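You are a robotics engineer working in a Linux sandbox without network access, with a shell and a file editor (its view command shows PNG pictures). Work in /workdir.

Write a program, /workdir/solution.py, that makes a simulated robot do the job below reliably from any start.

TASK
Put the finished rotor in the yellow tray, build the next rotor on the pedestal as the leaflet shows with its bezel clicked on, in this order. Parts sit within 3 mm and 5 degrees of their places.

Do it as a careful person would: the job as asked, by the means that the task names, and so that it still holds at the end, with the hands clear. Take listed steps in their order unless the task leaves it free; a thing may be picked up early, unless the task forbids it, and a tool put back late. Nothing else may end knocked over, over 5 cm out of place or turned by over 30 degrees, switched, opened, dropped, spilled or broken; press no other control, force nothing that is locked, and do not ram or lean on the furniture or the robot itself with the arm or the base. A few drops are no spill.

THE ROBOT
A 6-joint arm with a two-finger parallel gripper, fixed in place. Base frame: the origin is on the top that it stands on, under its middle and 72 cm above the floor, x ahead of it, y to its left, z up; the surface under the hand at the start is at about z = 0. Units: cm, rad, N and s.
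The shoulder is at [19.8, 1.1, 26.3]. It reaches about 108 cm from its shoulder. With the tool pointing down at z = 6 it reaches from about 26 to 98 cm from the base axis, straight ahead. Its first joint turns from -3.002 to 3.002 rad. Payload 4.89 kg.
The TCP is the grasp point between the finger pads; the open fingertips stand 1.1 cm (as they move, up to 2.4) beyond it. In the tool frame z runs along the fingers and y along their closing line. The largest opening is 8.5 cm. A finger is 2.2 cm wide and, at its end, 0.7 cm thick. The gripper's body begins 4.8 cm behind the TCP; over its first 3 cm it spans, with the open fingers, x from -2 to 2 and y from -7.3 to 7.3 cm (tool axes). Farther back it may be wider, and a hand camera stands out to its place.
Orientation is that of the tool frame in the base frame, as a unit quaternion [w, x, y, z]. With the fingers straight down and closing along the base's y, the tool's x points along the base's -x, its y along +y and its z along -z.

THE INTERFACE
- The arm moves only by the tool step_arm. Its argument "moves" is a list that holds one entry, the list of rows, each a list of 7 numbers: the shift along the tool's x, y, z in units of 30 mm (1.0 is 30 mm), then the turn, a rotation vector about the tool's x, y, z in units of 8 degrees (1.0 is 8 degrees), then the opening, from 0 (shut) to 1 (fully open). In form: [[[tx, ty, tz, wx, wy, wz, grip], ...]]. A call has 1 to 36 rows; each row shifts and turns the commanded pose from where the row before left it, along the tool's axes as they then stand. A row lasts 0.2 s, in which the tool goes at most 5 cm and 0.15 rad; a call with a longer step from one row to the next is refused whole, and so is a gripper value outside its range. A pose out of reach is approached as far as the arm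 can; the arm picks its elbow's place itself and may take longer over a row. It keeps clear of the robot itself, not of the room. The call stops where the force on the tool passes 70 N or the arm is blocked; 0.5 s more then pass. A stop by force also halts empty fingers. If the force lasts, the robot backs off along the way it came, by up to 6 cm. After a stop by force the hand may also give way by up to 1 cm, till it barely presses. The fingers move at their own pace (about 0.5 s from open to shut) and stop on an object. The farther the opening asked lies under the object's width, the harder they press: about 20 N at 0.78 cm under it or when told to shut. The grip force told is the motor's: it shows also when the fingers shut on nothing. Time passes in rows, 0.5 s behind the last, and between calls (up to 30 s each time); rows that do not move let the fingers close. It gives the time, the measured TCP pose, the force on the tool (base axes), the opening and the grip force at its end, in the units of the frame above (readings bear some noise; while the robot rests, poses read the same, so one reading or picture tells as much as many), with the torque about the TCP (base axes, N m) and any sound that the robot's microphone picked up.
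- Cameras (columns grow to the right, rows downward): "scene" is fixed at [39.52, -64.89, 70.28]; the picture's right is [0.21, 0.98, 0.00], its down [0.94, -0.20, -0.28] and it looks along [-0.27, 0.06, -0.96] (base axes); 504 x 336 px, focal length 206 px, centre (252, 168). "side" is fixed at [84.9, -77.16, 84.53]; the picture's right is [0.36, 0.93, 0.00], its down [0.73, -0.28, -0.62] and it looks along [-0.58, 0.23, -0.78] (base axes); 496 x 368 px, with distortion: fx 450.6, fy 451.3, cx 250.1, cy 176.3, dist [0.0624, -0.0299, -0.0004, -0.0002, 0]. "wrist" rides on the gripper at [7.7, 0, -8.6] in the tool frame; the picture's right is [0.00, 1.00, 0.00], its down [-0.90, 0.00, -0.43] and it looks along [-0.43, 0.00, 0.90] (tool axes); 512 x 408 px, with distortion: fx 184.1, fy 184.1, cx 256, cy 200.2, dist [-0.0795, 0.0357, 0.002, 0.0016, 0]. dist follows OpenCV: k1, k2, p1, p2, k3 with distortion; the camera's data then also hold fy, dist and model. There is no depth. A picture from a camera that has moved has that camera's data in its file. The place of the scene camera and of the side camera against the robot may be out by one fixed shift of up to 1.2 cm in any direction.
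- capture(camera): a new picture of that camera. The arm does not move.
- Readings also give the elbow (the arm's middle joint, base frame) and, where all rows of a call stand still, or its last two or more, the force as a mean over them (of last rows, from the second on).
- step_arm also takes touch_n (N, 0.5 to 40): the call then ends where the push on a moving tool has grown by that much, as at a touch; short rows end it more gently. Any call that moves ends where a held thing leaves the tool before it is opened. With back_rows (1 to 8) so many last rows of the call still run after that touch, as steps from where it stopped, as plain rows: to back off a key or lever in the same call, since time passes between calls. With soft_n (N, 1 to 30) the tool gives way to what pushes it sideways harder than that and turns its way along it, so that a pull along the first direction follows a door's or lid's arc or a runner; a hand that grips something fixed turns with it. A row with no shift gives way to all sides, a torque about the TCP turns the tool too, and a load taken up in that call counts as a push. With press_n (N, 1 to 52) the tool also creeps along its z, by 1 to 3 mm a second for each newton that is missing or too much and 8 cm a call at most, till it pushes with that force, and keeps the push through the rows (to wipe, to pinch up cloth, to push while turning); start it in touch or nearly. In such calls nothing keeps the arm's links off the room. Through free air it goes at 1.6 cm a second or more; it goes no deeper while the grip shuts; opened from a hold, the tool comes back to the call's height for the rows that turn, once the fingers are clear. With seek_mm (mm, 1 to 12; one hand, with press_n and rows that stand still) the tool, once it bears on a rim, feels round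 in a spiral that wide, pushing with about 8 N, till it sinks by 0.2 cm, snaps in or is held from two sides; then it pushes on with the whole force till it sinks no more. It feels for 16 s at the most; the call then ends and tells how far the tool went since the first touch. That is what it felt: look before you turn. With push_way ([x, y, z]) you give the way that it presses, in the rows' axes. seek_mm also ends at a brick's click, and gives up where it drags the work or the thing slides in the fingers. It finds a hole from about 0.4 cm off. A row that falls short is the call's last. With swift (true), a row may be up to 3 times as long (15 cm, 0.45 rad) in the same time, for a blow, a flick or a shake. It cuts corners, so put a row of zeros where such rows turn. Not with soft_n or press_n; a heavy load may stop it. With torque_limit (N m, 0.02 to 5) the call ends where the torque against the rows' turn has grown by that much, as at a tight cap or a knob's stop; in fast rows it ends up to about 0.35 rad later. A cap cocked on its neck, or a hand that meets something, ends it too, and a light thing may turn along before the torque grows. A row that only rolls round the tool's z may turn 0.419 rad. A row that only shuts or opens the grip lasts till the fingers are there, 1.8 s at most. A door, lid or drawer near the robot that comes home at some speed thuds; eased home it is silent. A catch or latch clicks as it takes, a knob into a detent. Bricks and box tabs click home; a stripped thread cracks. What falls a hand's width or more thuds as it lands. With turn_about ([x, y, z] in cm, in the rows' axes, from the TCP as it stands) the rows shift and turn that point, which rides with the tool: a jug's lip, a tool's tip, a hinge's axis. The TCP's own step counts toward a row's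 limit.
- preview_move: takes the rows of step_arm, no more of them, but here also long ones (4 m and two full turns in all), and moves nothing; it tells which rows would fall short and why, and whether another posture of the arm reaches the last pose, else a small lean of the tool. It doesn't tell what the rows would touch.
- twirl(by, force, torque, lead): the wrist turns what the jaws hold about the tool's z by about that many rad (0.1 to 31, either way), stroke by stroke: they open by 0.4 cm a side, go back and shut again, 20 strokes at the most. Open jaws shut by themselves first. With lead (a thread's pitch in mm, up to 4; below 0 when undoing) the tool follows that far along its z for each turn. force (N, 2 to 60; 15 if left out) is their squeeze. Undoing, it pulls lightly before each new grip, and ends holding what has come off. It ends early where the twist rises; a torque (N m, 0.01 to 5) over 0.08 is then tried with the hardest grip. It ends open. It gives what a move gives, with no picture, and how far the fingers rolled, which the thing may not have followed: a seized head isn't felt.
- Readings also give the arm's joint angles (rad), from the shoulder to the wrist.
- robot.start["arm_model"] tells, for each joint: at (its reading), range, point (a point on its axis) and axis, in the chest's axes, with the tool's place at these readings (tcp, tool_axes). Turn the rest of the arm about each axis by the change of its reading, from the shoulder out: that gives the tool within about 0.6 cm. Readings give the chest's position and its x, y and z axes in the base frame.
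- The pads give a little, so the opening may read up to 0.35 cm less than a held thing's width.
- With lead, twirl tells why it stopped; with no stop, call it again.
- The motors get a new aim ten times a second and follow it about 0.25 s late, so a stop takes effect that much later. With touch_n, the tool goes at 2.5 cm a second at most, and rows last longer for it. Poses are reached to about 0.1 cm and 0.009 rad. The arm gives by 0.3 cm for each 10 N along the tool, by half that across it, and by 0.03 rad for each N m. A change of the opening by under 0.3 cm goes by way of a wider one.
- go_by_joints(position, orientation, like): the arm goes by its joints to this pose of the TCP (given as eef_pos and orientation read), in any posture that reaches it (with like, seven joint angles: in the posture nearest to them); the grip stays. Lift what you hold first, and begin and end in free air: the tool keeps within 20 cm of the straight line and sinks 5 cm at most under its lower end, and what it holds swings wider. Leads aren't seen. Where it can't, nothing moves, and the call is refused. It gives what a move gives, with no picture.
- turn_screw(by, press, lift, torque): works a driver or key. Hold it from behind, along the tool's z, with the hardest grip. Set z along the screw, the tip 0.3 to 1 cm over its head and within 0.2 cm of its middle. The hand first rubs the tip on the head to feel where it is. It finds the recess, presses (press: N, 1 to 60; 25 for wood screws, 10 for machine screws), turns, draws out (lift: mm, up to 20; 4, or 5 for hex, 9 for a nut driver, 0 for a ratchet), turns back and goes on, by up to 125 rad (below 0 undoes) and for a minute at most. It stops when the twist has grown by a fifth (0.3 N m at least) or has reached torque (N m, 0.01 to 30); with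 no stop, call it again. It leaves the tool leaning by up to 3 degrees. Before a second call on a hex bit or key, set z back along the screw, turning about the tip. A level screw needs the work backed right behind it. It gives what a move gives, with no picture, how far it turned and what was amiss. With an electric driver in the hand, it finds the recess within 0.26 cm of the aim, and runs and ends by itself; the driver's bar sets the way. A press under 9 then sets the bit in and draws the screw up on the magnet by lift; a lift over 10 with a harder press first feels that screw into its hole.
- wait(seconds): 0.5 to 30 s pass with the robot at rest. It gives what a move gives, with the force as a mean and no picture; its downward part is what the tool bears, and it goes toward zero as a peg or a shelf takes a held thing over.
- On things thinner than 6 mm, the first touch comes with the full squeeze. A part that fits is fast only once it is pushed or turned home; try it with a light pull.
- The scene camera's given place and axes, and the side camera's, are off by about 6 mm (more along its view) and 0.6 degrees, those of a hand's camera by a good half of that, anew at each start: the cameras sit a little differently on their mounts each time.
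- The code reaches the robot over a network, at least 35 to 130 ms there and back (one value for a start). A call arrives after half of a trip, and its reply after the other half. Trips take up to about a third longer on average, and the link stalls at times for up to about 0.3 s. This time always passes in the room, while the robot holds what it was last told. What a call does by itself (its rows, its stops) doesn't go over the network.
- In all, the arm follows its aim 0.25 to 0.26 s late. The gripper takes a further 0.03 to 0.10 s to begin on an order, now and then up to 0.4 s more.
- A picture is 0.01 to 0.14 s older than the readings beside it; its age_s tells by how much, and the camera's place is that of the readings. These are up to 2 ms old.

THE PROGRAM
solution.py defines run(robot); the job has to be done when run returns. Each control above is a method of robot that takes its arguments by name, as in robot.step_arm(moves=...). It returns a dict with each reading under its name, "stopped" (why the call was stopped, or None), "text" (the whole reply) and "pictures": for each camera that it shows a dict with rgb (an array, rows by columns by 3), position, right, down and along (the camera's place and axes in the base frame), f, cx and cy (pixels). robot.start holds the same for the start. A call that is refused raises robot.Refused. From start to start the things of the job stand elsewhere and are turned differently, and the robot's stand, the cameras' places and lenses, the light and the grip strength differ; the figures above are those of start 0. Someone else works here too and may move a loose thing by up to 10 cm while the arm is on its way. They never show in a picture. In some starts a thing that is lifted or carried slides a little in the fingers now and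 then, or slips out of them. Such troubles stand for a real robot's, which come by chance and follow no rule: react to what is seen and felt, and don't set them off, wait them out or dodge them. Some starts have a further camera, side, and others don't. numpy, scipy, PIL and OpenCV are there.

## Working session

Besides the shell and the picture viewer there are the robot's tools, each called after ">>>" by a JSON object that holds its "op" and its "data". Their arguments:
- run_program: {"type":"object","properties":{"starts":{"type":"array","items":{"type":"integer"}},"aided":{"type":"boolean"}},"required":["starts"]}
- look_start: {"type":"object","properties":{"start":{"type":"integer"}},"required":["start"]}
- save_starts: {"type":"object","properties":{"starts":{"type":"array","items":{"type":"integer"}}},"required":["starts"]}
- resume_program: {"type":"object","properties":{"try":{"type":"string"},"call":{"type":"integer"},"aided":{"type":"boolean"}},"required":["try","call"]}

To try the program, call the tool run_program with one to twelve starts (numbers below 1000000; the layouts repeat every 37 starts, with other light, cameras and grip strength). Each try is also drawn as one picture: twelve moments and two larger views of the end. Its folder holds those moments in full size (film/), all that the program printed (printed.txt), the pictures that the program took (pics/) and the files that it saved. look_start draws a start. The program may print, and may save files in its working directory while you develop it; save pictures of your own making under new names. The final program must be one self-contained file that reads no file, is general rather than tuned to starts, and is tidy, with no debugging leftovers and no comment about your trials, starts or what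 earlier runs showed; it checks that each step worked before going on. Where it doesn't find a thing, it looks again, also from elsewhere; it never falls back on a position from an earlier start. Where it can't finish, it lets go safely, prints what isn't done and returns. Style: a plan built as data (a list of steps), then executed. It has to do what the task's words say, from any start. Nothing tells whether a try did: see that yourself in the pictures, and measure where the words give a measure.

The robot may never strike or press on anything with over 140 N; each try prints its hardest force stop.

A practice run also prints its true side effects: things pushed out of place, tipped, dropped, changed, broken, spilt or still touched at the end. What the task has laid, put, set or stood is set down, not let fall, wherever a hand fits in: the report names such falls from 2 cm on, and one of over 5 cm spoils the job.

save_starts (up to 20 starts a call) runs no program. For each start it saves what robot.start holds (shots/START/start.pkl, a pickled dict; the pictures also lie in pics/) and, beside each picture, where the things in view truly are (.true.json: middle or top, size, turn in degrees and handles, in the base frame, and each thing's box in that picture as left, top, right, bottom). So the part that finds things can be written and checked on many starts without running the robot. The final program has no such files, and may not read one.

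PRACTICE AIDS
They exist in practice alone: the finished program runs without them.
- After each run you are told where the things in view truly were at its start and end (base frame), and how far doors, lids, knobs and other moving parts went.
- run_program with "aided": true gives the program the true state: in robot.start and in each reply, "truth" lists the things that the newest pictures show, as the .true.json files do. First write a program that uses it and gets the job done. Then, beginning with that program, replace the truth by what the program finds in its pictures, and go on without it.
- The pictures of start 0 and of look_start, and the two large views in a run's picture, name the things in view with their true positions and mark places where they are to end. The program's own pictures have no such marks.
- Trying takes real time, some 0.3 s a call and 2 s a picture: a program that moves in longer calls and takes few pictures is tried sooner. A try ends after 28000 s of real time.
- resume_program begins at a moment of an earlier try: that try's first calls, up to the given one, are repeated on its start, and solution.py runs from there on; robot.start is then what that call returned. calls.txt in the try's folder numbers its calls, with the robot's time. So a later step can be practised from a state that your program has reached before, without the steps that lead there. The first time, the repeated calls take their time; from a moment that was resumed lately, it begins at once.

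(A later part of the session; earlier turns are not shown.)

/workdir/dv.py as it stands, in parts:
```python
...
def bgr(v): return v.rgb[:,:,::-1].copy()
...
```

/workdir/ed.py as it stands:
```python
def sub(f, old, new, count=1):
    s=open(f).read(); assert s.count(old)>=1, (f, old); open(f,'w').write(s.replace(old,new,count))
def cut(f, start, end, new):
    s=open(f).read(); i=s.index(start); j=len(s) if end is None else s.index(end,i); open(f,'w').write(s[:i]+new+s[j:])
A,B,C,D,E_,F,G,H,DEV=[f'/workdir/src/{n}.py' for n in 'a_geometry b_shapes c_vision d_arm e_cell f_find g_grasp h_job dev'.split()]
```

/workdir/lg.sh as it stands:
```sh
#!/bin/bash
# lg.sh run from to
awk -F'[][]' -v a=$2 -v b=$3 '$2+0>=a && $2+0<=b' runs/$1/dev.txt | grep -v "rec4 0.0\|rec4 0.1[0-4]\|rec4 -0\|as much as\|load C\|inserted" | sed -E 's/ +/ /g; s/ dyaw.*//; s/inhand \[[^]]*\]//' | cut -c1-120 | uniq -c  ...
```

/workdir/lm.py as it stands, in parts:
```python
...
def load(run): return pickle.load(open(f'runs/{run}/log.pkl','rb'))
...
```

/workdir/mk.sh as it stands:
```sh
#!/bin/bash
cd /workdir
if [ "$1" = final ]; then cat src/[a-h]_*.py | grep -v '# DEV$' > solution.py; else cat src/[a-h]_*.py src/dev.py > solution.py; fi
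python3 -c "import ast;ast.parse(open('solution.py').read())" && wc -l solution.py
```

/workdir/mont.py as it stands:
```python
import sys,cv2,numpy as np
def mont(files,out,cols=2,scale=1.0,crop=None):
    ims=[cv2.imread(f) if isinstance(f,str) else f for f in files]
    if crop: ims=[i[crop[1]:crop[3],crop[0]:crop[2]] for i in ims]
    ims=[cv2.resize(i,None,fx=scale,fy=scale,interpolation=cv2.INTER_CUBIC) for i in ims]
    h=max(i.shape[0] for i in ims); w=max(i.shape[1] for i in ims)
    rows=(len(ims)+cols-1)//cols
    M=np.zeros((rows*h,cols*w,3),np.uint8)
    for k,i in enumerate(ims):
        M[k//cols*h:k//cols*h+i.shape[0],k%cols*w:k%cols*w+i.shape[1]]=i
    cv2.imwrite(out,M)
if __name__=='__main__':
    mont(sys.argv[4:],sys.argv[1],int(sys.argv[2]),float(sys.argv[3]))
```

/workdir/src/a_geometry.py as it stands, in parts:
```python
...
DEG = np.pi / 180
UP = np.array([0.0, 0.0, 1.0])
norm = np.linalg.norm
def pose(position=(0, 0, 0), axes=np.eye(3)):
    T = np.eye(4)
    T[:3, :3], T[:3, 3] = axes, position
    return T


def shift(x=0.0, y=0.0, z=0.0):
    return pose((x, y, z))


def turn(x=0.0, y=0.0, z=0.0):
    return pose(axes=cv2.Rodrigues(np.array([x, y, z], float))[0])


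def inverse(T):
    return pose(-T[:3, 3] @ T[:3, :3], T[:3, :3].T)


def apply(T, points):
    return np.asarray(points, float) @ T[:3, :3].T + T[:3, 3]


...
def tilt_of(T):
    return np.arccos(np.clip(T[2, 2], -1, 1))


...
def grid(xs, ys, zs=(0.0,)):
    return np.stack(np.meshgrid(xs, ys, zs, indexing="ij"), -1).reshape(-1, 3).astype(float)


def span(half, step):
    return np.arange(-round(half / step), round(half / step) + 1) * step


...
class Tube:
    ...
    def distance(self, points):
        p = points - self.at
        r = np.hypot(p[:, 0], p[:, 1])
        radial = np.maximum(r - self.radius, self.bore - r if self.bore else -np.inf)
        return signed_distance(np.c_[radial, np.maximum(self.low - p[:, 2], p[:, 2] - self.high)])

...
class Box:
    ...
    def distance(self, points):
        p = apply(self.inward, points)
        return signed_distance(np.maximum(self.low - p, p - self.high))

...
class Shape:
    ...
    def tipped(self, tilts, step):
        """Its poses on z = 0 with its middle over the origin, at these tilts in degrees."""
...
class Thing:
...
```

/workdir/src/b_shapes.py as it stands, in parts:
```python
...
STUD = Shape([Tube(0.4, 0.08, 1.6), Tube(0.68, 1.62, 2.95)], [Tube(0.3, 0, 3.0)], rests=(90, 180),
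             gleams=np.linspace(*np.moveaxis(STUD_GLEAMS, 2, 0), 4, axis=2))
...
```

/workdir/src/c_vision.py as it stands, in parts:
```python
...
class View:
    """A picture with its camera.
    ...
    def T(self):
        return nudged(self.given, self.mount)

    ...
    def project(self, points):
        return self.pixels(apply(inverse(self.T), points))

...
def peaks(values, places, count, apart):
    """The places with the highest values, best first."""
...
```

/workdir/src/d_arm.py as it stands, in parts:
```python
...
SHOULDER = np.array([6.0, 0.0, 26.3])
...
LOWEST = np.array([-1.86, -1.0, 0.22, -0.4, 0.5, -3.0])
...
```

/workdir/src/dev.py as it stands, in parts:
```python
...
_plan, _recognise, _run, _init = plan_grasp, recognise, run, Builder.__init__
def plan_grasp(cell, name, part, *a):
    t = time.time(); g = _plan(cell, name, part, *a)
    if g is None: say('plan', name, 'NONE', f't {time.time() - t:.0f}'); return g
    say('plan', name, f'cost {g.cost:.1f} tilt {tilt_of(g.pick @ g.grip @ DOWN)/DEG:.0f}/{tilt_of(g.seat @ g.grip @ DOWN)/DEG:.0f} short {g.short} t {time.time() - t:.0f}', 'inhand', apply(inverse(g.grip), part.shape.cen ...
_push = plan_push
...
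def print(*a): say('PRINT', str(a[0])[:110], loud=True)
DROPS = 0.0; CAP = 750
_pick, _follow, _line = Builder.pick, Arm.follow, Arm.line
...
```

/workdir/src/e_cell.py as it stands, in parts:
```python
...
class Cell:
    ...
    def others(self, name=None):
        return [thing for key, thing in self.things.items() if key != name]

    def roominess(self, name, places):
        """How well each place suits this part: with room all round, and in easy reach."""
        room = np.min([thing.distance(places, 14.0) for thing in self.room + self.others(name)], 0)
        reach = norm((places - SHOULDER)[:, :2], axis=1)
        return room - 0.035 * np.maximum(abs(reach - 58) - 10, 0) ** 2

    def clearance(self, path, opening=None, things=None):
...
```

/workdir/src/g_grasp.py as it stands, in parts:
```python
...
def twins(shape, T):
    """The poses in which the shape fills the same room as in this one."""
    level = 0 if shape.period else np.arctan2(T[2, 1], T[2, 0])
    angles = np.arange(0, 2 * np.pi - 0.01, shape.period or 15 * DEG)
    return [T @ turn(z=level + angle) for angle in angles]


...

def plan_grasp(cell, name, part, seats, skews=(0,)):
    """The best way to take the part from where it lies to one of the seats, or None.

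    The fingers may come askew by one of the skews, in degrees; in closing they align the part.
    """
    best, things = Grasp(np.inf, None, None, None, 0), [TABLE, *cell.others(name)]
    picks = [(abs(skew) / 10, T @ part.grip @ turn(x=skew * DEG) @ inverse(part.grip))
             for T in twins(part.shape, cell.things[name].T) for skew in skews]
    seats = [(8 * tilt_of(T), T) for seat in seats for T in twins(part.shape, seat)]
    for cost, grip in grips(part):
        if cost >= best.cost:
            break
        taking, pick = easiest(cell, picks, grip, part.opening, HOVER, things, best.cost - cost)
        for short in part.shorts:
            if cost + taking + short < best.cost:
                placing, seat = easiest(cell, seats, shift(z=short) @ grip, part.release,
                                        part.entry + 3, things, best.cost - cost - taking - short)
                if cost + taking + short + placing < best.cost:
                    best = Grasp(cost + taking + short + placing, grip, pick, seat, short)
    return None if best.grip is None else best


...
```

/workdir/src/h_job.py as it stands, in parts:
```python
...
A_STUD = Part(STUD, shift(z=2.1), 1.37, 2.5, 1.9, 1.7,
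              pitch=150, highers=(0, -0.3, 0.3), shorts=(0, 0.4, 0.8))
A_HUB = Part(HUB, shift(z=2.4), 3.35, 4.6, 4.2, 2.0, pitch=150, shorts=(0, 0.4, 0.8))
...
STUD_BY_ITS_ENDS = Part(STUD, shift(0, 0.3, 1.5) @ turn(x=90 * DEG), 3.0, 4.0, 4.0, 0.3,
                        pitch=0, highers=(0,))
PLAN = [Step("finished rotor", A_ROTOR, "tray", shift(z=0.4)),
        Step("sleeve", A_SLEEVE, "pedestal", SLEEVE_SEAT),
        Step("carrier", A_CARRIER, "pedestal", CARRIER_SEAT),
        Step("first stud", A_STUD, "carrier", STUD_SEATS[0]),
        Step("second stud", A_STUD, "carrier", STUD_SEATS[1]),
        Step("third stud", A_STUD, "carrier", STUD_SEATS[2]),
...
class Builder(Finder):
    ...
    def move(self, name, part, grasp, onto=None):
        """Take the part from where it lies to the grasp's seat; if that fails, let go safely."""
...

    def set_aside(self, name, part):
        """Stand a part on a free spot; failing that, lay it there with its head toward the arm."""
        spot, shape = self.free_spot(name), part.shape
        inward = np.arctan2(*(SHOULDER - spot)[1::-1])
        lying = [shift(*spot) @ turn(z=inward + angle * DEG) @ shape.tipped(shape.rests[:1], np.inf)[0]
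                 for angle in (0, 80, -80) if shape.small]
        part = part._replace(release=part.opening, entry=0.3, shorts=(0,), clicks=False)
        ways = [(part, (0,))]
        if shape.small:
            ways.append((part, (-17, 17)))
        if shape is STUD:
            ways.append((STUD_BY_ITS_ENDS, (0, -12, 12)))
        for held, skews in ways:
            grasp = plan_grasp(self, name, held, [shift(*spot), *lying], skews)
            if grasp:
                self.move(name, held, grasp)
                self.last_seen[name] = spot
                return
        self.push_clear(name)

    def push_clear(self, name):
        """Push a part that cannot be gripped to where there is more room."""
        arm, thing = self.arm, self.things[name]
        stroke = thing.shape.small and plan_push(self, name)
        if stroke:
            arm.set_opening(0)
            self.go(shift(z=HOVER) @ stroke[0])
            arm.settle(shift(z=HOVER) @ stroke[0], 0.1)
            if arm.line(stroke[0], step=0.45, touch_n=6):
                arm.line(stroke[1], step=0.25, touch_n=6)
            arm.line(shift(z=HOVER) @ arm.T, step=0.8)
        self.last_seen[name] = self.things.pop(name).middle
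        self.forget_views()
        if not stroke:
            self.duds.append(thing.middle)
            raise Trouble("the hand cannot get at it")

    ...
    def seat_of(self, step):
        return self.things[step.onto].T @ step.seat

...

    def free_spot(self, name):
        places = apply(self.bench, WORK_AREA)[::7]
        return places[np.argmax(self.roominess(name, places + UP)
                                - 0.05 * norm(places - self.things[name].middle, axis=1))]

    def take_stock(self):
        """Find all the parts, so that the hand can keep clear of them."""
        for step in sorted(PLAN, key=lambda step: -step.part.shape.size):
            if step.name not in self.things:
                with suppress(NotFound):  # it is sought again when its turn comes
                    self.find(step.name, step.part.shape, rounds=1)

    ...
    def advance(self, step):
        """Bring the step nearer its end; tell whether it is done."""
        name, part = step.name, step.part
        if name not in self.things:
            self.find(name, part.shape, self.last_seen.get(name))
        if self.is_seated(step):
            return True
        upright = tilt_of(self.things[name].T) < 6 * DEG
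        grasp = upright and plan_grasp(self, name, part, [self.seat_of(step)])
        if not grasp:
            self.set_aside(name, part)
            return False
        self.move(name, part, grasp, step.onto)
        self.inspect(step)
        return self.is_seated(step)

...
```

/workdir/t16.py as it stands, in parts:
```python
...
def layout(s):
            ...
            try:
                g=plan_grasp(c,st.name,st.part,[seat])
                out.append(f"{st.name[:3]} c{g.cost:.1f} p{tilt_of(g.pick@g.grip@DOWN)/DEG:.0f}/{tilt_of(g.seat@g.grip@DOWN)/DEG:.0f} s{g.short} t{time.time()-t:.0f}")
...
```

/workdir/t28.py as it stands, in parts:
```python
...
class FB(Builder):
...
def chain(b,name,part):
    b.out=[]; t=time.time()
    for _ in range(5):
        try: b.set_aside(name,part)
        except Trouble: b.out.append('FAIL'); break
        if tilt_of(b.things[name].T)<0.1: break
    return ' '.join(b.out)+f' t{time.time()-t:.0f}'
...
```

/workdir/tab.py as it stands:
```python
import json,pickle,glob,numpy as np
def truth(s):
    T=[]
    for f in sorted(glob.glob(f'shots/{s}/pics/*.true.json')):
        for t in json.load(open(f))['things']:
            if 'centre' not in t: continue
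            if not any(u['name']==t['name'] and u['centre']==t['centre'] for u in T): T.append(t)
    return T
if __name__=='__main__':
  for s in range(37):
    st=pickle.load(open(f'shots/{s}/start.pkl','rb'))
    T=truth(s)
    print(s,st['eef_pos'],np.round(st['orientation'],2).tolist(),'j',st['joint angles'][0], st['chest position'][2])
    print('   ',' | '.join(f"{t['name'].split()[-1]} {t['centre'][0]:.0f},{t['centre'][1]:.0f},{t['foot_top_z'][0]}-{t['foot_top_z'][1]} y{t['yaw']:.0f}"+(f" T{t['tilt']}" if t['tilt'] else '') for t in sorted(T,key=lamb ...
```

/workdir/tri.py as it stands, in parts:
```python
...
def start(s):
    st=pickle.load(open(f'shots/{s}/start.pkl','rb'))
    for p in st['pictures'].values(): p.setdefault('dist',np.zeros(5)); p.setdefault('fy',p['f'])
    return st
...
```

View /workdir/runs/033_start14/film.png

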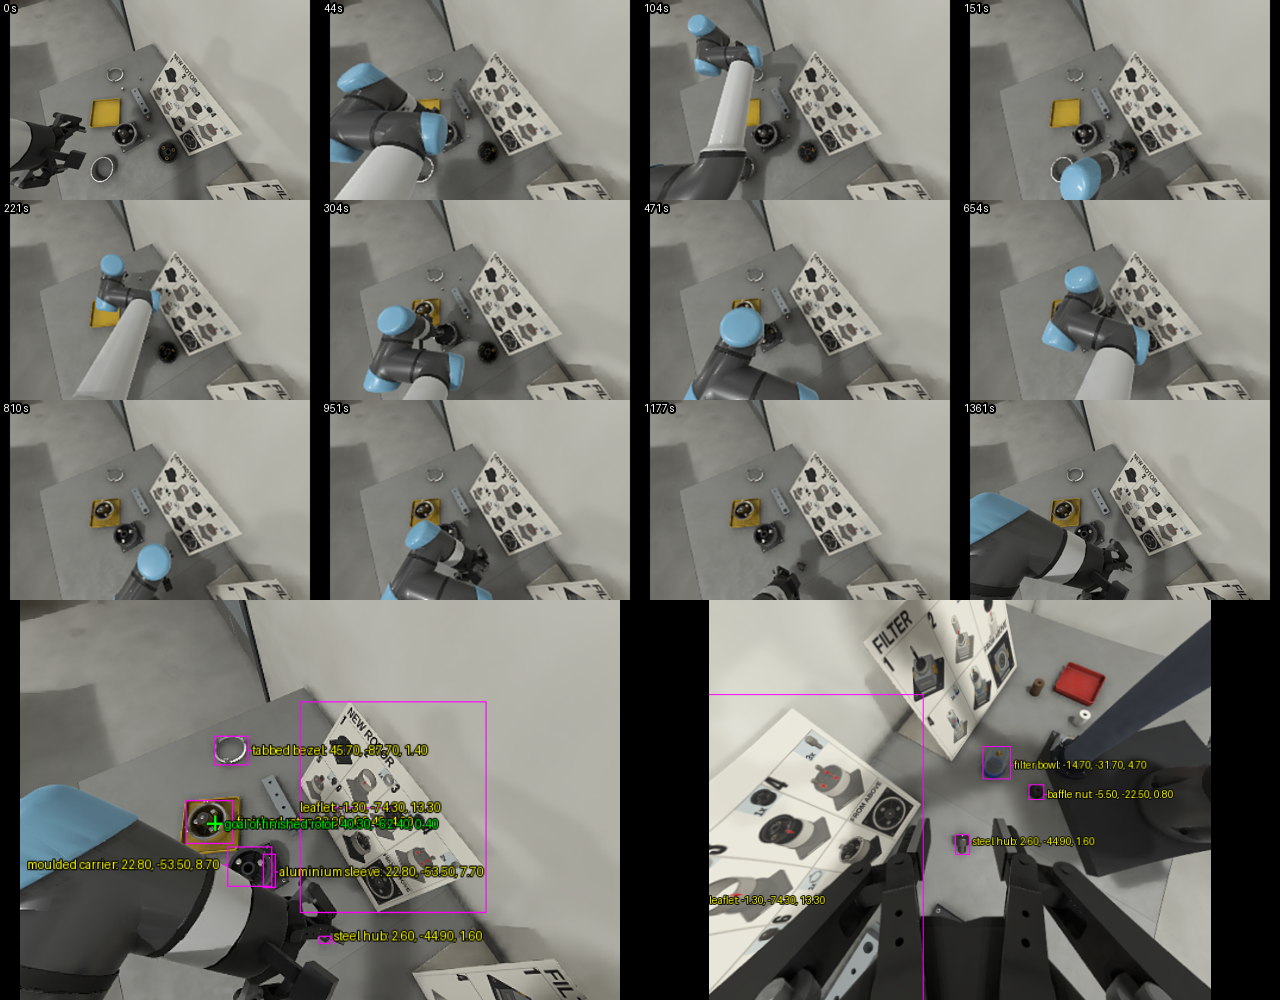

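```bash
cd /workdir && sed -n '283,297p;318,327p;356,366p' runs/033_start14/calls.txt | cut -c1-230; cat t50.py t49.py; ./lg.sh 033_start23 123 180
```

```text
283 521.7 s step_arm
284 524.3 s step_arm
285 525.1 s step_arm
286 525.9 s step_arm
287 526.8 s step_arm
288 527.6 s step_arm
289 528.4 s step_arm
290 529.2 s step_arm
291 530.2 s step_arm
292 531.4 s step_arm
293 532.6 s step_arm
294 533.7 s step_arm
295 535.1 s step_arm
296 536.1 s step_arm
297 538.9 s step_arm
318 577.0 s step_arm
319 579.6 s step_arm
320 580.4 s step_arm
321 581.2 s step_arm
322 582.7 s step_arm
323 584.0 s step_arm
324 585.3 s step_arm
325 586.3 s step_arm
326 587.7 s step_arm
327 588.7 s step_arm
356 658.2 s capture
357 660.9 s step_arm
358 661.7 s step_arm
359 662.5 s step_arm
360 664.0 s step_arm
361 665.2 s step_arm
362 666.4 s step_arm
363 673.1 s step_arm
364 674.4 s step_arm
365 675.8 s step_arm
366 676.8 s step_arm
exec(open('t49.py').read().split("if __name__=='__main__':\n    rng")[0]); exec(open('bench.py').read().split("if __name__")[0].split('\n',2)[2])
def cell_of(run,call):
    log=pickle.load(open(f'runs/{run}/log.pkl','rb')); e=[e for e in log if e['call']>=call][0]
    c=Fake(); c.things={n:Thing(SH[n],T) for n,T in e['things'].items()}; B=c.things['pedestal'].T
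    c.room=[ROBOT_BASE,Thing(BACKDROP,c.things['leaflet'].T),Thing(NEXT_STATION,B)]; return FB(c)
if __name__=='__main__':
  for run,call,p,yaws in (('030_start34',300,(91.45,-48.29),(58,238,148,10)),('028_start5',636,(64.9,-29.4),(0,45,90,135)),('028_start2',731,(63.1,-31.3),(0,45,90,135))):
    for yaw in yaws:
        b=cell_of(run,call); b.things['x']=Thing(STUD,shift(*p)@turn(z=yaw*DEG)@STUD.tipped([90],np.inf)[0])
        print(run,yaw,f"{min(o.distance(apply(b.things['x'].T,STUD.corners)).min() for o in b.others('x')):.1f}",chain(b,'x',A_STUD),flush=True)
exec(open('t28.py').read().split("rng=")[0])
cv2.setNumThreads(1)
def _mv(s,name,part,g,onto=None):
    sk=norm(np.cross(g.pick[:3,2],s.things[name].T[:3,2]))>0.1
    s.out.append(f"{'E' if part.width==3.0 else ''}{'K' if sk else ''}c{g.cost:.0f} p{tilt_of(g.pick@g.grip@DOWN)/DEG:.0f}>T{tilt_of(g.seat)/DEG:.0f}"); s.things[name]=Thing(part.shape,g.seat)
FB.move=_mv
def _pc(s,name):
    t=time.time(); r=plan_push(s,name)
    if not r: raise Trouble()
    d=(r[1]-r[0])[:3,3]; th=s.things[name]; tip=apply(r[1],(0,0,2.37)); way=d/norm(d); L=(tip-th.middle)@way+1.4
    s.out.append(f"PUSH {L:.1f} p{tilt_of(r[0]@DOWN)/DEG:.0f} t{time.time()-t:.0f}"); T=shift(*way*L)@th.T
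    while min(o.distance(apply(T,th.shape.corners)).min() for o in [TABLE]+s.others(name))>0.06: T=shift(z=-0.05)@T
    s.things[name]=Thing(th.shape,T)
FB.push_clear=_pc
def case(rng,part,tilt):
    while 1:
        s=rng.integers(37); b=FB(layout(s))
        for st in PLAN[:3]: b.things[st.name]=Thing(st.part.shape,b.things[st.onto].T@st.seat)
        src=[t for n,t in b.things.items() if 'stud' in n]
        if not src: continue
        a=src[rng.integers(len(src))]; b.things={n:t for n,t in b.things.items() if t is not a}
        for _ in range(60):
            p=(b.bench[:3,3]+(a.middle-b.bench[:3,3])*rng.random()+rng.normal(0,4,3))*(1,1,0); A=turn(z=rng.uniform(0,6.28))@part.shape.tipped([tilt],np.inf)[0]
            for z,where in ((0,'table'),(0.42,'tray'),(1.27,'plate'),(2.52,'rack')):
                T=shift(*p+z*UP)@A; P=np.vstack([apply(T,part.shape.corners),apply(T,part.shape.bulk[::5])]); d={n:o.distance(P).min() for n,o in [*enumerate(b.room),*b.things.items()]}
                if min(d.values())>0.0: break
            else: continue
            if plausibility(part.shape,T,b.others())<1 or (z==0 and min(d.values())>1.5): continue
            n=min(d,key=d.get); b.things['x']=Thing(part.shape,T); return b,f"{s} {where} {apply(inverse(b.bench),p)[:2].round(1)} {n} {d[n]:.1f}"
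if __name__=='__main__':
    rng=np.random.default_rng(int(sys.argv[1]))
    for k in range(int(sys.argv[2])):
        part,tilt=[(A_STUD,90),(A_HUB,68.5)][k%4==3]; b,txt=case(rng,part,tilt)
        print('stud' if part is A_STUD else 'hub',txt,chain(b,'x',part),flush=True)
[123] rec8 0.38 t 9 at [ 22.58 -76.98 1.5 ] err [-0.02 0.02 0. ] tilt 0.0/0
[164] find third stud at [ 22.58 -76.98 1.5 ] err [-0.02 0.02 0. ] tilt 0.0/0
[164] plan finished rotor cost 0.0 tilt 0/0 short 0 t 0  to [ 33.06 -60.61 0.4 ] 0
[167] there finished rotor [0.32 0.32 0.93] at [ 19.25 -50.05 9.5 ] err [-0.05 0.05 0. ] tilt 0.0/0
[175] there tray [0.26 0.3 0.54] at [ 33.06 -60.61 1. ] err [-0.24 -0.21 0. ] tilt 0.0/0
```

```bash
cd /workdir && cat t28.py; head -c 1500 t16.py; ls runs/033_start14 runs/033_start14/pics | head -20; grep -n "pick\|there hub" runs/033_start14/dev.txt | head; cat t51.py
```

```text
exec(open('t16.py').read().split("if __name__")[0])
class FB(Builder):
    def __init__(s,c):
        s.things=c.things; s.room=c.room; s.arm=c.arm; s.bench=c.things['pedestal'].T; s.duds=[]; s.last_seen={}; s.unsure=[]
    def move(s,name,part,g,onto=None):
        s.out.append(f"c{g.cost:.1f} p{tilt_of(g.pick@g.grip@DOWN)/DEG:.0f}/{tilt_of(g.seat@g.grip@DOWN)/DEG:.0f}->T{tilt_of(g.seat)/DEG:.0f}"); s.things[name]=Thing(part.shape,g.seat)
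def chain(b,name,part):
    b.out=[]; t=time.time()
    for _ in range(5):
        try: b.set_aside(name,part)
        except Trouble: b.out.append('FAIL'); break
        if tilt_of(b.things[name].T)<0.1: break
    return ' '.join(b.out)+f' t{time.time()-t:.0f}'
rng=np.random.default_rng(int(sys.argv[1]))
for k in range(14):
    s=rng.integers(37); b=FB(layout(s)); part,tilt=[(A_STUD,90),(A_STUD,90),(A_STUD,180),(A_HUB,68.5),(A_HUB,162),(A_HUB,90),(A_STUD,90)][k%7]
    while 1:
        p=rng.uniform((-22,-25,0),(22,35,0)); T=shift(*apply(b.bench,p))@turn(z=rng.uniform(0,6.28))@part.shape.tipped([tilt],np.inf)[0]; th=Thing(part.shape,T)
        if min(o.distance(apply(T,part.shape.corners)).min() for o in b.room+b.others())>0.05: break
    near=min(o.distance(apply(T,part.shape.corners)).min() for o in b.room+b.others())
    b.things['x']=th; print(s,'stud' if part is A_STUD else 'hub',tilt,p[:2].round(),f'near {near:.1f} r {norm(T[:2,3]):.0f}',chain(b,'x',part),flush=True)
exec(open('dv.py').read())
from tab import truth
class Fake(Cell):
    def __init__(s):
        s.things={}; s.arm=namedtuple('A','opening load')(0,None)
def layout(s):
    TT=truth(s); g=lambda n:[t for t in TT if n in t['name']]
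    rot=g('rotor')[0]; B=shift(*rot['centre'][:2])@turn(z=(rot['yaw']+90)*DEG)
    c=Fake(); L=B@shift(22,2)
    if g('leaflet'):
        lf=min(g('leaflet'),key=lambda t:norm(t['centre'][:2]-apply(B,(31,2,0))[:2]))
        if norm(lf['centre'][:2]-apply(B,(31,2,0))[:2])<15: L=shift(*lf['centre'][:2])@turn(z=(lf['yaw']+90)*DEG)@shift(-9.5)
    c.room=[ROBOT_BASE,Thing(BACKDROP,L),Thing(NEXT_STATION,B)]
    c.things={'pedestal':Thing(PEDESTAL,B),'finished rotor':Thing(ROTOR,B@SLEEVE_SEAT),'leaflet':Thing(LEAFLET,L),'rack':Thing(RACK,B@shift(14,15))}
    if g('tray'): tr=g('tray')[0]; c.things['tray']=Thing(TRAY,shift(*tr['centre'][:2])@turn(z=tr['yaw']*DEG))
    else: c.things['tray']=Thing(TRAY,B@shift(-4,17))
    for n,sh in (('sleeve',SLEEVE),('carrier',CARRIER),('bezel',BEZEL),('hub',HUB),('stud',STUD)):
        for i,t in enumerate(g(n)):
            nm=n if n!='stud' else ('first','second','third')[i]+' stud'
            c.things[nm]=Thing(sh,shift(*t['centre'])@turn(z=(t['yaw']+90*(n=='carrier'))*DEG)@turn(y=t['tilt']*DEG)@shift(*-sh.centre))
    return c
if __name__=='__main__':
  for s in map(int,sys.argv[1:]):
    c=layout(s); out=[]
    for st in PLAN:
        seat=c.things[st.onto].T@st.seat if st.onto in c.things else None
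        if st.runs/033_start14:
calls.txt
dev.txt
film
film.png
log.pkl
pics
printed.txt
solution.py

runs/033_start14/pics:
000_scene.json
000_scene.png
000_side.json
000_side.png
000_wrist.json
000_wrist.png
002_scene.json
002_scene.png
004_wrist.json
52:[282]   there hub [0.29 0.29 1.  ] at [ 16.01 -65.63   2.15] err [ 0.01 -0.03 -0.05] tilt 0.0/0 dyaw 0.0
53:[293] pick TROUBLE it has left the hand [15.86, -65.64, 9.19] 2.94
58:[317]   there hub [0.3 0.3 1. ] at [ 16.14 -65.45   2.15] err [-0.06 -0.05 -0.05] tilt 0.0/0 dyaw 0.0
60:[324] pick TROUBLE it has left the hand [16.1, -65.41, 8.67] 0.0
66:[356]   there hub [0.25 0.25 1.  ] at [ 15.38 -61.45   1.67] err [-0.02  0.05 -0.03] tilt 90.0/90 dyaw 0.0
74:[397]   there hub [0.2 0.2 1. ] at [  2.51 -45.45   1.67] err [ 0.01 -0.05 -0.03] tilt 90.0/90 dyaw 0.0
82:[447]   there hub [0.13 0.13 0.62] at [  2.79 -44.66   1.61] err [-0.01  0.04  0.01] tilt 68.5/68 dyaw 0.0
90:[491]   there hub [0.16 0.16 0.62] at [  2.72 -44.66   1.61] err [0.02 0.04 0.01] tilt 68.5/68 dyaw 0.0
98:[538]   there hub [0.14 0.14 0.63] at [  2.9  -44.06   1.61] err [-0.    0.04  0.01] tilt 68.5/68 dyaw 0.0
106:[586]   there hub [0.14 0.14 0.65] at [  2.68 -44.93   1.61] err [-0.02 -0.03  0.01] tilt 68.5/68 dyaw 0.0
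exec(open('dv.py').read())
V=loadrun(sys.argv[1],None,only=lambda e:e['call'] in map(int,sys.argv[2].split(',')))
mont([(255*(bgr(v)/255.)**0.8).astype(np.uint8) for v in V],'tmp/a.png',int(sys.argv[3]),float(sys.argv[4]),eval(sys.argv[5]) if len(sys.argv)>5 else None)
print([(v.call,v.tag) for v in V])
```

```bash
cd /workdir && cat dv.py | head -40; cat > t53.py <<'E'
exec(open('t16.py').read().split("if __name__")[0])
import json
ims=[]
for s in (14,21,10):
    c=layout(s); B=c.things['pedestal'].T
    st=pickle.load(open(f'shots/{s}/start.pkl','rb'))
    p=st['pictures']['scene']; v=View(p,pose(p['position'],np.transpose([p[a] for a in ('right','down','along')])))
    im=cv2.resize(bgr(v),None,fx=2,fy=2)
    for (x0,x1,y0,y1,col) in ((-28,28,-36,52,(0,0,255)),(-20,20,-28,44,(0,255,0))):
        P=v.project(apply(B,[(x0,y0,0),(x1,y0,0),(x1,y1,0),(x0,y1,0)]))*2
        cv2.polylines(im,[P.astype(np.int32)],True,col,1)
    ims.append(cv2.resize(im,None,fx=0.62,fy=0.62,interpolation=cv2.INTER_AREA))
cv2.imwrite('tmp/a.png',np.hstack(ims))
E
python3 t53.py
```

```text
import glob, pickle, json, sys, time, os
src=''.join(open(f).read() for f in sorted(glob.glob('/workdir/src/[a-h]_*.py')))
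exec(compile(src,'SRC','exec'))
from mont import mont
np.set_printoptions(suppress=True,linewidth=180,precision=3)
def loadrun(run, mount=None, only=None):
    d=glob.glob(f'runs/{run}')[0]; log=pickle.load(open(d+'/log.pkl','rb'))
    files=[f for f in sorted(glob.glob(d+'/pics/*.png'),key=lambda f:int(os.path.basename(f).split('_')[0])) if not os.path.basename(f).startswith('000')]
    files=files[-len(log):]
    own=mount is None; mount=np.zeros(6) if mount is None else mount; V=[]
    for e,f in zip(log,files):
        if only and not only(e): continue
        pic=dict(e['pic'],rgb=cv2.imread(f)[:,:,::-1]); w,*xyz=e['orientation']
        T=pose(e['eef_pos'],Rotation.from_quat([*xyz,w]).as_matrix())
        v=View(pic,T@CAMERA,log[-1].get('mount',mount) if own else mount,[Thing(hand_shape(e['opening']),T)]) if e['cam']=='wrist' else View(pic,pose(pic['position'],np.transpose([pic[k] for k in ('right','down','along')])))
        v.tag=e['tag']; v.truth=e['truth']; v.tool=T; v.file=f; v.call=e.get('call'); v.e=e; V.append(v)
    return V
def truths(V):
    TT={}
    for v in V:
        for t in v.truth or []:
            if 'centre' in t: TT[(t['name'],round(t['centre'][0]/3),round(t['centre'][1]/3))]=t
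    return lambda n:[t for t in TT.values() if n in t['name']]
def draw(v,things,k=3,crop=None,others=(),gamma=0.7):
    im=cv2.resize(v.rgb[:,:,::-1],None,fx=k,fy=k,interpolation=cv2.INTER_CUBIC); im=(255*(im/255.)**gamma).astype(np.uint8)
    for shape,T in things:
        P,n=v.outline(shape,T,2.0,[*v.hand,*others])
        for u in v.project(apply(T,P)):
            u=(u+0.5)*k-0.5
            if abs(u).max()<5000: cv2.circle(im,(int(round(u[0])),int(round(u[1]))),1 if k>2 else 0,(0,0,255),-1)
    if crop:
        shape,T=things[0]; c=(v.project(apply(T,shape.centre))*k).astype(int); h=int(crop*k)
        im=cv2.getRectSubPix(im,(2*h,2*h),(float(c[0]),float(c[1])))
    return im
def bgr(v): return v.rgb[:,:,::-1].copy()
def known_things(g,B,V):
    lf=min(g('leaflet'),key=lambda t:norm(t['centre'][:2]-apply(B,(31,2,0))[:2])); L=shift(*lf['centre'][:2])@turn(z=(lf['yaw']+90)*DEG)@shift(-9.5)
    tr=[t for v in V for t in v.truth if 'tray' in t['name']][0]; tr=shift(*tr.get('top',tr.get('centre'))[:2])@turn(z=tr['yaw']*DEG)
    known=dict(ped=Thing(PEDESTAL,B),rotor=Thing(ROTOR,B@SLEEVE_SEAT),leaf=Thing(LEAFLET,L),rack=Thing(RACK,B@shift(14,15)),tray=Thing(TRAY,tr))
    for n,sh in (('sleeve',SLEEVE),('carrier',CARRIER),('bezel',BEZEL)): t=g(n)[0]; known[n]=Thing(sh,shift(*t['centre'][:2])@turn(z=(t['yaw']+90*(n=='carrier'))*DEG))
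```

View /workdir/tmp/a.png

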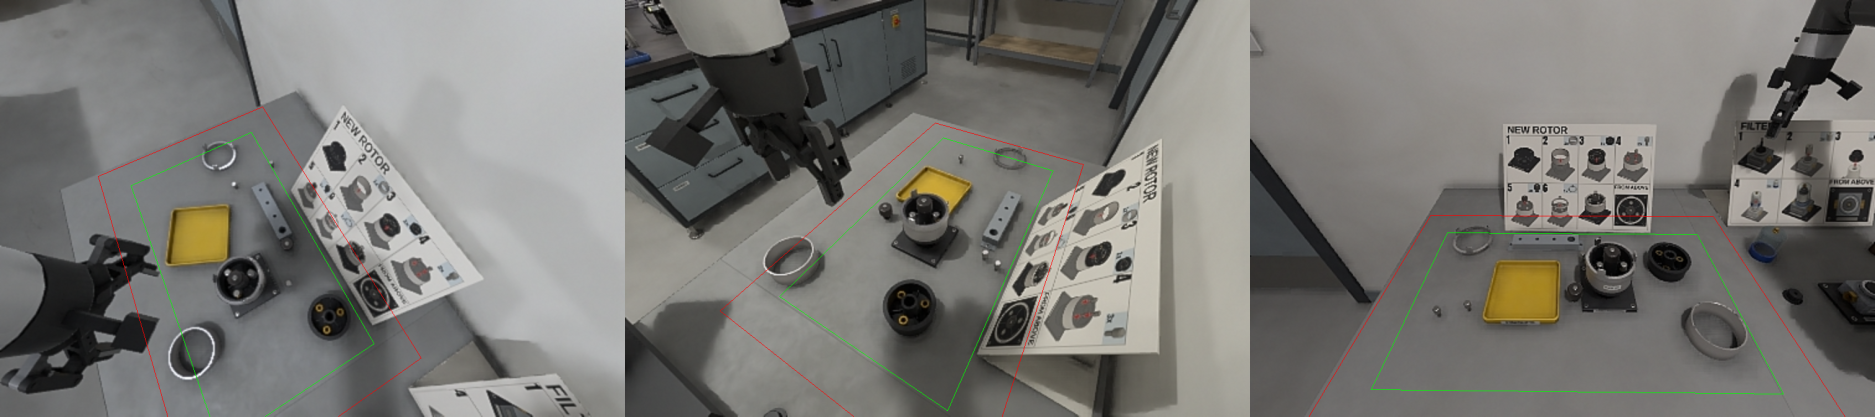

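```bash
cd /workdir && python3 - <<'E'
from ed import *
sub(E_,'''        reach = norm((places - SHOULDER)[:, :2], axis=1)
        return room - 0.035 * np.maximum(abs(reach - 58) - 10, 0) ** 2
''','''        x, y, _ = (places - SHOULDER).T
        reach, to_post = np.hypot(x, y), np.arctan2(y, x) - LOWEST[0]
        return room - 0.035 * np.maximum(abs(reach - 58) - 10, 0) ** 2 - 40 * np.maximum(0.5 - to_post, 0)
''')
cut(H,"    def free_spot(self, name):","    def take_stock",'''    def free_spots(self, name):
        """Some places on the bench, well apart, that suit the part; the best first."""
        places = apply(self.bench, grid(span(22, 1), 6 + span(34, 1)))
        merit = self.roominess(name, places + UP) - 0.05 * norm(places - self.things[name].middle, axis=1)
        return peaks(merit, places, 2, 9)

''')
cut(H,"        spot, shape = self.free_spot(name), part.shape","        part = part._replace",'''        spots, shape = self.free_spots(name), part.shape
        inward = np.arctan2(*(SHOULDER - spots[0])[1::-1])
        lying = [shift(*spots[0]) @ turn(z=inward + angle * DEG) @ shape.tipped(shape.rests[:1], np.inf)[0]
                 for angle in (0, 80, -80) if shape.small]
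''')
sub(H,"[shift(*spot), *lying], skews)","[*map(pose, spots), *lying], skews)")
sub(H,"self.last_seen[name] = spot\n","self.last_seen[name] = apply(grasp.seat, shape.centre)\n")
E
cat > t54.py <<'E'
exec(open('t49.py').read().split("if __name__=='__main__':\n    rng")[0])
# lying parts on the open bench, all layouts, late stage
rng=np.random.default_rng(int(sys.argv[1]))
for s in eval(sys.argv[2]):
    for part,tilt in ((A_HUB,90),(A_HUB,68.5),(A_STUD,90)):
        b=FB(layout(s)); stage=rng.integers(3,7) if part is A_STUD else 6
        for st in PLAN[:stage]: b.things[st.name]=Thing(st.part.shape,b.things[st.onto].T@st.seat)
        if part is A_HUB: b.things.pop('hub',None)
        while 1:
            p=rng.uniform((-20,-22,0),(20,32,0)); T=shift(*apply(b.bench,p))@turn(z=rng.uniform(0,6.28))@part.shape.tipped([tilt],np.inf)[0]
            near=min(o.distance(apply(T,part.shape.corners)).min() for o in b.room+b.others())
            if near>0.5: break
        b.things['x']=Thing(part.shape,T); sp=apply(inverse(b.bench),b.free_spots('x'))[:,:2].round().astype(int).tolist()
        print(s,'stud' if part is A_STUD else 'hub',tilt,p[:2].round(),f'n{near:.1f}',sp,chain(b,'x',part),flush=True)
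E
(timeout 550 python3 t54.py 1 'range(0,37,2)' > tmp/o1.txt 2>&1 &) ; timeout 550 python3 t54.py 2 'range(1,37,2)' > tmp/o2.txt 2>&1; sleep 5; cat tmp/o1.txt tmp/o2.txt | awk '{n=gsub(/>T/,">T"); c[n]++; if (n>2 || /FAIL/ || /PUSH/ || !/>T0 t[0-9]+$/) print} END{for(k in c) print k, c[k]}'; cat tmp/o1.txt tmp/o2.txt | grep -o '\[\[.*\]\]' | sort | uniq -c | sort -rn | head -12
```

```text
18 stud 90 [ 10. -21.] n4.4 [[-22, -1], [-22, 9]] c23 p30>T90 c20 p0>T90 c20 p0>T90 c20 p0>T90 c20 p0>T90 t11
1 73
2 10
5 1
      9 [[8, -20], [-1, -20]]
      7 [[-22, -1], [8, -20]]
      4 [[-22, -1], [-22, 9]]
      4 [[-20, -3], [-19, -12]]
      3 [[-22, 0], [-22, 32]]
      3 [[-22, -1], [4, -20]]
      2 [[8, -20], [-22, 0]]
      2 [[8, -20], [-22, -1]]
      2 [[-22, 33], [-22, 3]]
      2 [[-22, 1], [-22, 23]]
      2 [[-22, -1], [7, -20]]
      2 [[-22, -1], [-22, -10]]
```

```bash
cd /workdir && grep "^18 " tmp/o1.txt; tail -n 2 tmp/o1.txt tmp/o2.txt; cat > t55.py <<'E'
exec(open('t49.py').read().split("if __name__=='__main__':\n    rng")[0])
for s in (18,14):
  b=FB(layout(s))
  for st in PLAN[:3]: b.things[st.name]=Thing(st.part.shape,b.things[st.onto].T@st.seat)
  b.things['x']=Thing(STUD,shift(*apply(b.bench,(10,-21,0)))); spots=b.free_spots('x'); print(b.bench[:2,3],spots)
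  for sp in spots:
    inward=np.arctan2(*(SHOULDER - sp)[1::-1]); out=[]
    for a in range(-150,181,30):
        b.things['x']=Thing(STUD,shift(*sp)@turn(z=inward+a*DEG)@STUD.tipped([90],np.inf)[0]); t=time.time()
        g=plan_grasp(b,'x',A_STUD._replace(release=2.5,entry=0.3,shorts=(0,)),[pose(sp)]); out.append(f"{a}:{g and round(g.cost,1)}({time.time()-t:.1f})")
    print(*out)
E
python3 t55.py
```

```text
18 hub 90 [ -2. -11.] n2.4 [[-22, -1], [-22, 9]] c9 p25>T0 t4
18 hub 68.5 [-8. 32.] n2.4 [[-22, 0], [-22, 23]] c3 p22>T0 t1
18 stud 90 [ 10. -21.] n4.4 [[-22, -1], [-22, 9]] c23 p30>T90 c20 p0>T90 c20 p0>T90 c20 p0>T90 c20 p0>T90 t11
==> tmp/o1.txt <==
22 hub 90 [-14.   6.] n0.9 [[-22, -4], [7, -20]] c19 p33>T69 c3 p9>T0 t5
22 hub 68.5 [ -9. -15.] n7.5 [[-22, -4], [7, -20]] c1 p49>T0 t0

==> tmp/o2.txt <==
35 hub 68.5 [-10. -13.] n6.0 [[-20, -3], [-19, -12]] c4 p1>T0 t0
35 stud 90 [  5. -21.] n8.0 [[-6, -19], [-22, -13]] c5 p50>T0 t1
[ 19.3 -50.1] [array([ 34.149, -33.837,   0.   ]), array([ 41.22 , -40.908,   0.   ])]
-150:4.8(0.5) -120:4.8(0.4) -90:5.0(0.4) -60:5.3(0.5) -30:7.0(0.7) 0:None(1.7) 30:7.3(1.0) 60:5.5(0.7) 90:5.7(0.7) 120:5.2(0.7) 150:4.9(0.7) 180:4.9(0.6)
-150:4.8(0.5) -120:4.8(0.4) -90:5.0(0.4) -60:4.7(0.4) -30:5.8(0.6) 0:5.8(0.7) 30:5.3(0.7) 60:5.0(0.7) 90:5.2(0.8) 120:5.9(0.9) 150:4.9(0.7) 180:4.9(0.6)
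[ 22.8 -53.6] [array([ 34.821, -37.337,   0.   ]), array([ 27.75, -31.68,   0.  ])]
-150:4.8(0.6) -120:4.8(0.4) -90:5.0(0.4) -60:4.8(0.4) -30:6.5(0.7) 0:7.0(0.8) 30:6.4(0.7) 60:5.2(0.6) 90:5.9(0.8) 120:5.9(0.9) 150:4.9(0.7) 180:4.9(0.7)
-150:4.8(0.5) -120:4.8(0.4) -90:5.0(0.4) -60:6.4(0.6) -30:None(1.3) 0:None(1.5) 30:None(1.5) 60:6.6(0.7) 90:5.8(0.7) 120:5.3(0.6) 150:5.5(0.6) 180:5.0(0.6)
```

```bash
cd /workdir && python3 - <<'E'
from ed import *
sub(G,"def plan_grasp(cell, name, part, seats, skews=(0,)):\n    \"\"\"The best way to take the part from where it lies to one of the seats, or None.","def plan_grasp(cell, name, part, source, seats, skews=(0,)):\n    \"\"\"The best way to take the part from the source pose to one of the seats, or None.")
sub(G,"twins(part.shape, cell.things[name].T) for skew","twins(part.shape, source) for skew")
cut(H,"    def set_aside(self, name, part):","    def push_clear",'''    def resting_poses(self, name, part):
        """Poses on free spots: standing, and lying so that it is easy to stand the part up next."""
        shape, standing = part.shape, [pose(spot) for spot in self.free_spots(name)]
        lying = shape.tipped(shape.rests[:1], 45 * DEG) if shape.small else []
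        grasps = filter(None, [plan_grasp(self, name, part, standing[0] @ T, standing) for T in lying])
        return standing + [grasp.pick for grasp in sorted(grasps, key=lambda grasp: grasp.cost)[:5]]

    def set_aside(self, name, part):
        """Stand a part on a free spot; failing that, lay it there or push it out of its corner."""
        part = part._replace(release=part.opening, entry=0.3, shorts=(0,), clicks=False)
        seats, ways = self.resting_poses(name, part), [(part, (0,))]
        if part.shape.small:
            ways.append((part, (-17, 17)))
        if part.shape is STUD:
            ways.append((STUD_BY_ITS_ENDS, (0, -12, 12)))
        for held, skews in ways:
            grasp = plan_grasp(self, name, held, self.things[name].T, seats, skews)
            if grasp:
                self.move(name, held, grasp)
                self.last_seen[name] = apply(grasp.seat, part.shape.centre)
                return
        self.push_clear(name)

''')
sub(H,'''        upright = tilt_of(self.things[name].T) < 6 * DEG
        grasp = upright and plan_grasp(self, name, part, [self.seat_of(step)])
''','''        T = self.things[name].T
        grasp = tilt_of(T) < 6 * DEG and plan_grasp(self, name, part, T, [self.seat_of(step)])
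''')
sub(DEV,"def plan_grasp(cell, name, part, *a):\n    t = time.time(); g = _plan(cell, name, part, *a)\n","def plan_grasp(cell, name, part, *a):\n    t = time.time(); g = _plan(cell, name, part, *a)\n    if a[0] is not cell.things[name].T: return g\n")
E
grep -n plan_grasp t16.py; sed -i 's/plan_grasp(c,st.name,st.part,\[/plan_grasp(c,st.name,st.part,c.things[st.name].T,[/' t16.py
(timeout 560 python3 t54.py 1 'range(0,37,2)' > tmp/o1.txt 2>&1 &) ; timeout 560 python3 t54.py 3 'range(1,37,2)' > tmp/o2.txt 2>&1; sleep 15; cat tmp/o1.txt tmp/o2.txt | awk '{n=gsub(/>T/,">T"); c[n]++; if (n>2 || /FAIL/ || /PUSH/ || !/>T0 t[0-9]+$/) print} END{for(k in c) print k, c[k]}'; grep "^18 " tmp/o1.txt;  tail -qn 1 tmp/o1.txt tmp/o2.txt
```

```text
30:                g=plan_grasp(c,st.name,st.part,[seat])
13 stud 90 [-4. -8.] n0.8 [[-20, -5], [8, -20]] PUSH 5.0 p44 t1 c6 p40>T0 t21
1 83
2 28
18 hub 90 [ -2. -11.] n2.4 [[-22, -1], [-22, 9]] c9 p25>T0 t7
18 hub 68.5 [-8. 32.] n2.4 [[-22, 0], [-22, 23]] c3 p22>T0 t2
18 stud 90 [ 10. -21.] n4.4 [[-22, -1], [-22, 9]] c23 p30>T90 c5 p50>T0 t17
36 stud 90 [-13.   4.] n4.1 [[-22, -1], [-20, -10]] c20 p0>T90 c5 p50>T0 t17
35 stud 90 [-14. -11.] n8.0 [[-22, -6], [-22, 3]] c21 p0>T90 c5 p50>T0 t17
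```

```bash
cd /workdir && sed -i 's/^DROPS = 0.0; CAP = 750/DROPS = 0.25; CAP = 900/' src/dev.py && ./mk.sh
```

```text
1682 solution.py
```

>>> {"op": "run_program", "data": {"starts": [14,24], "aided": true}}

```text
start 14: the program ran to its end; ended at 1795 s after 770 calls; force stops 0; side effects: none; picture: runs/034_start14/film.png
truly, at the start (base frame, cm): finished rotor middle [22.8, -53.6, 9.5], turned 135.0 degrees; yellow tray top [40.3, -62.4, 0.4], turned 111.0 degrees; aluminium sleeve middle [28.8, -36.5, 2.1], turned 174.0 degrees; moulded carrier middle [1.3, -51.7, 2.4], turned 125.0 degrees; drive stud middle [36.4, -78.7, 1.5], turned 159.0 degrees; drive stud middle [28.3, -88.6, 1.5], turned -61.0 degrees; drive stud middle [12.8, -56.4, 1.5], turned -22.0 degrees; steel hub middle [16.0, -65.6, 2.2], turned -165.0 degrees; tabbed bezel middle [45.7, -87.7, 1.4], turned -14.0 degrees; yellow tray middle [40.3, -62.4, 1.0], turned 111.0 degrees
truly, at the end (base frame, cm): finished rotor middle [39.9, -62.3, 4.3], turned 167.0 degrees; yellow tray top [40.3, -62.3, 0.4], turned 111.0 degrees; aluminium sleeve middle [22.7, -53.6, 7.7], turned 159.0 degrees; moulded carrier middle [22.7, -53.5, 8.7], turned 135.0 degrees; drive stud middle [36.4, -78.7, 1.5], turned 159.0 degrees; drive stud middle [28.3, -88.6, 1.5], turned -61.0 degrees; drive stud middle [17.6, -64.6, 0.7], turned 56.0 degrees; steel hub middle [16.0, -65.6, 2.2], turned -165.0 degrees; tabbed bezel middle [45.7, -87.7, 1.4], turned -14.0 degrees; yellow tray middle [40.3, -62.3, 1.0], turned 111.0 degrees; leaflet middle [-1.3, -74.3, 13.3], turned 135.0 degrees
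[189] INJECT carrier 11 [ 12.65 -54.87  19.66]
[192] PRINT carrier: it has left the hand
[243] PRINT first stud: it is no longer where it was
[413] PRINT first stud: the hand cannot get at it
[769] PRINT Stopped: the first stud is not in sight. Not done: first stud, second stud, third stud, hub, bezel.
[770] end 1794.8 pics 338 real 2344 cpu 516 MB 413

start 24: the program ran to its end; ended at 1255 s after 602 calls; force stops 0; side effects: none; picture: runs/034_start24/film.png
truly, at the start (base frame, cm): finished rotor middle [74.0, -26.8, 9.5], turned -180.0 degrees; yellow tray top [88.8, -25.9, 0.4], turned 92.0 degrees; aluminium sleeve middle [60.3, -17.6, 2.1], turned -153.0 degrees; moulded carrier middle [49.5, -39.7, 2.4], turned -81.0 degrees; drive stud middle [72.6, -42.3, 1.5], turned 151.0 degrees; drive stud middle [62.7, -37.5, 1.5], turned 12.0 degrees; drive stud middle [58.5, -31.9, 1.5], turned 150.0 degrees; steel hub middle [72.8, -19.5, 2.2], turned -178.0 degrees; tabbed bezel middle [107.9, -19.6, 1.4], turned -58.0 degrees; baffle nut middle [32.0, -24.8, 0.8], turned 180.0 degrees
truly, at the end (base frame, cm): finished rotor middle [88.6, -26.0, 4.3], turned 151.0 degrees; yellow tray top [88.8, -25.9, 0.4], turned 92.0 degrees; aluminium sleeve middle [74.1, -26.8, 7.7], turned -151.0 degrees; moulded carrier middle [74.1, -26.9, 8.7], turned -60.0 degrees; drive stud middle [72.6, -42.3, 1.5], turned 151.0 degrees; drive stud middle [71.7, -29.1, 8.1], turned 178.0 degrees; drive stud middle [76.6, -25.4, 9.1], turned -137.0 degrees; steel hub middle [72.8, -19.5, 2.2], turned -178.0 degrees; tabbed bezel middle [107.9, -19.6, 1.4], turned -58.0 degrees; yellow tray middle [88.8, -25.9, 1.0], turned 92.0 degrees
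[169] INJECT sleeve 2 [ 62.58 -25.05  13.39]
[172] PRINT sleeve: it has left the hand
[290] INJECT second stud 9 [ 71.43 -25.5   17.13]
[293] PRINT second stud: it has left the hand
[601] PRINT Stopped: the second stud is not in sight. Not done: second stud, third stud, hub, bezel.
[602] end 1254.8 pics 235 real 1475 cpu 264 MB 349
```

```bash
cd /workdir && ./lg.sh 034_start14 185 470; echo; ./lg.sh 034_start24 280 400
```

```text
[188] ! step_arm thud [12.67, -54.87, 19.68] [-1.1, 0.0, -0.7] 4.51
[189] INJECT carrier 11 [ 12.65 -54.87 19.66]
[189] insert TROUBLE it has left the hand [12.65, -54.87, 19.66] 0.02
[192] PRINT carrier: it has left the hand
[210] rec4 1.52 t 1 at [ 5.43 -50.71 2.41] err [ 0.03 -0.01 0.01] tilt 0.0/0
[210] find carrier at [ 5.43 -50.71 2.41] err [ 0.03 -0.01 0.01] tilt 0.0/0
[210] plan carrier cost 1.4 tilt 30/30 short 0 t 0  to [ 22.79 -53.6 6.3 ] 0
[213] there carrier [0.33 0.33 0.55] at [ 5.43 -50.71 2.41] err [ 0.03 -0.01 0.01] tilt 0.0/0
[237] SEAT carrier 0.58 off [-0.01 -0.11 -0.06] tilt 0.0 yaw 0.3 at [ 22.72 -53.51 8.65] err [ 0.02 -0.01 -0.05] tilt 0.
[237] plan first stud cost 2.3 tilt 10/10 short 0.8 t 1  to [ 20.7 -55.55 7.54] 0
[240] there first stud [0.03 0.06 1. ] at [ 12.79 -56.44 1.5 ] err [-4.81 8.16 0.8 ] tilt 0.0/90
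[240] pick TROUBLE it is no longer where it was [12.95, -56.49, 9.24] 2.47
[243] PRINT first stud: it is no longer where it was
[261] rec4 0.38 t 6 at [ 17.72 -64.5 0.68] err [ 0.12 0.1 -0.02] tilt 90.0/90
[269] rec8 0.30 t 8 at [ 17.68 -64.51 0.65] err [ 0.08 0.09 -0.05] tilt 80.9/90
[325] rec4 0.27 t 5 at [ 17.7 -64.49 0.66] err [ 0.1 0.11 -0.04] tilt 80.2/90
[325] rec8 0.26 t 7 at [ 17.69 -64.49 0.63] err [ 0.09 0.11 -0.07] tilt 79.9/90
[349] rec4 0.37 t 5 at [ 17.71 -64.48 0.75] err [0.11 0.12 0.05] tilt 87.7/90
[349] rec8 0.30 t 7 at [ 17.69 -64.5 0.66] err [ 0.09 0.1 -0.04] tilt 81.3/90
[349] rec4 0.27 t 5 at [ 17.7 -64.49 0.63] err [ 0.1 0.11 -0.07] tilt 83.1/90
[349] rec8 0.27 t 8 at [ 17.69 -64.49 0.63] err [ 0.09 0.11 -0.07] tilt 79.9/90
[365] rec4 0.20 t 6 at [ 38.26 -70.33 0.87] err [ 1.86 8.37 -0.63] tilt 90.4/0
[373] rec8 0.03 t 9 at [ 38.25 -70.35 0.76] err [ 1.85 8.35 -0.74] tilt 87.1/0
[413] find first stud at [ 17.69 -64.5 0.66] err [ 0.09 0.1 -0.04] tilt 81.3/90
[413] plan first stud NONE t 3
[413] plan first stud NONE t 5
[413] plan first stud NONE t 0
[413] push first stud t 4 None
[413] PRINT first stud: the hand cannot get at it
[431] rec4 0.18 t 5 at [ 17.73 -64.52 0.68] err [ 0.13 0.08 -0.02] tilt 90.0/90
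[439] rec8 0.12 t 7 at [ 17.73 -64.49 0.72] err [0.13 0.11 0.02] tilt 81.4/90
[463] rec4 0.21 t 5 at [ 17.66 -64.45 0.7 ] err [ 0.06 0.15 -0. ] tilt 76.4/90
[463] rec8 0.17 t 8 at [ 17.66 -64.47 0.65] err [ 0.06 0.13 -0.05] tilt 76.7/90

[290] INJECT second stud 9 [ 71.43 -25.5 17.13]
[290] insert TROUBLE it has left the hand [71.43, -25.5, 17.13] 0.02
[293] PRINT second stud: it has left the hand
[303] rec4 0.41 t 29 at [ 71.57 -29.11 8.08] err [-0.13 -0.01 -0.02] tilt 116.6/122
[311] rec8 0.30 t 11 at [ 71.59 -29.1 8.07] err [-0.11 0. -0.03] tilt 123.8/122
```

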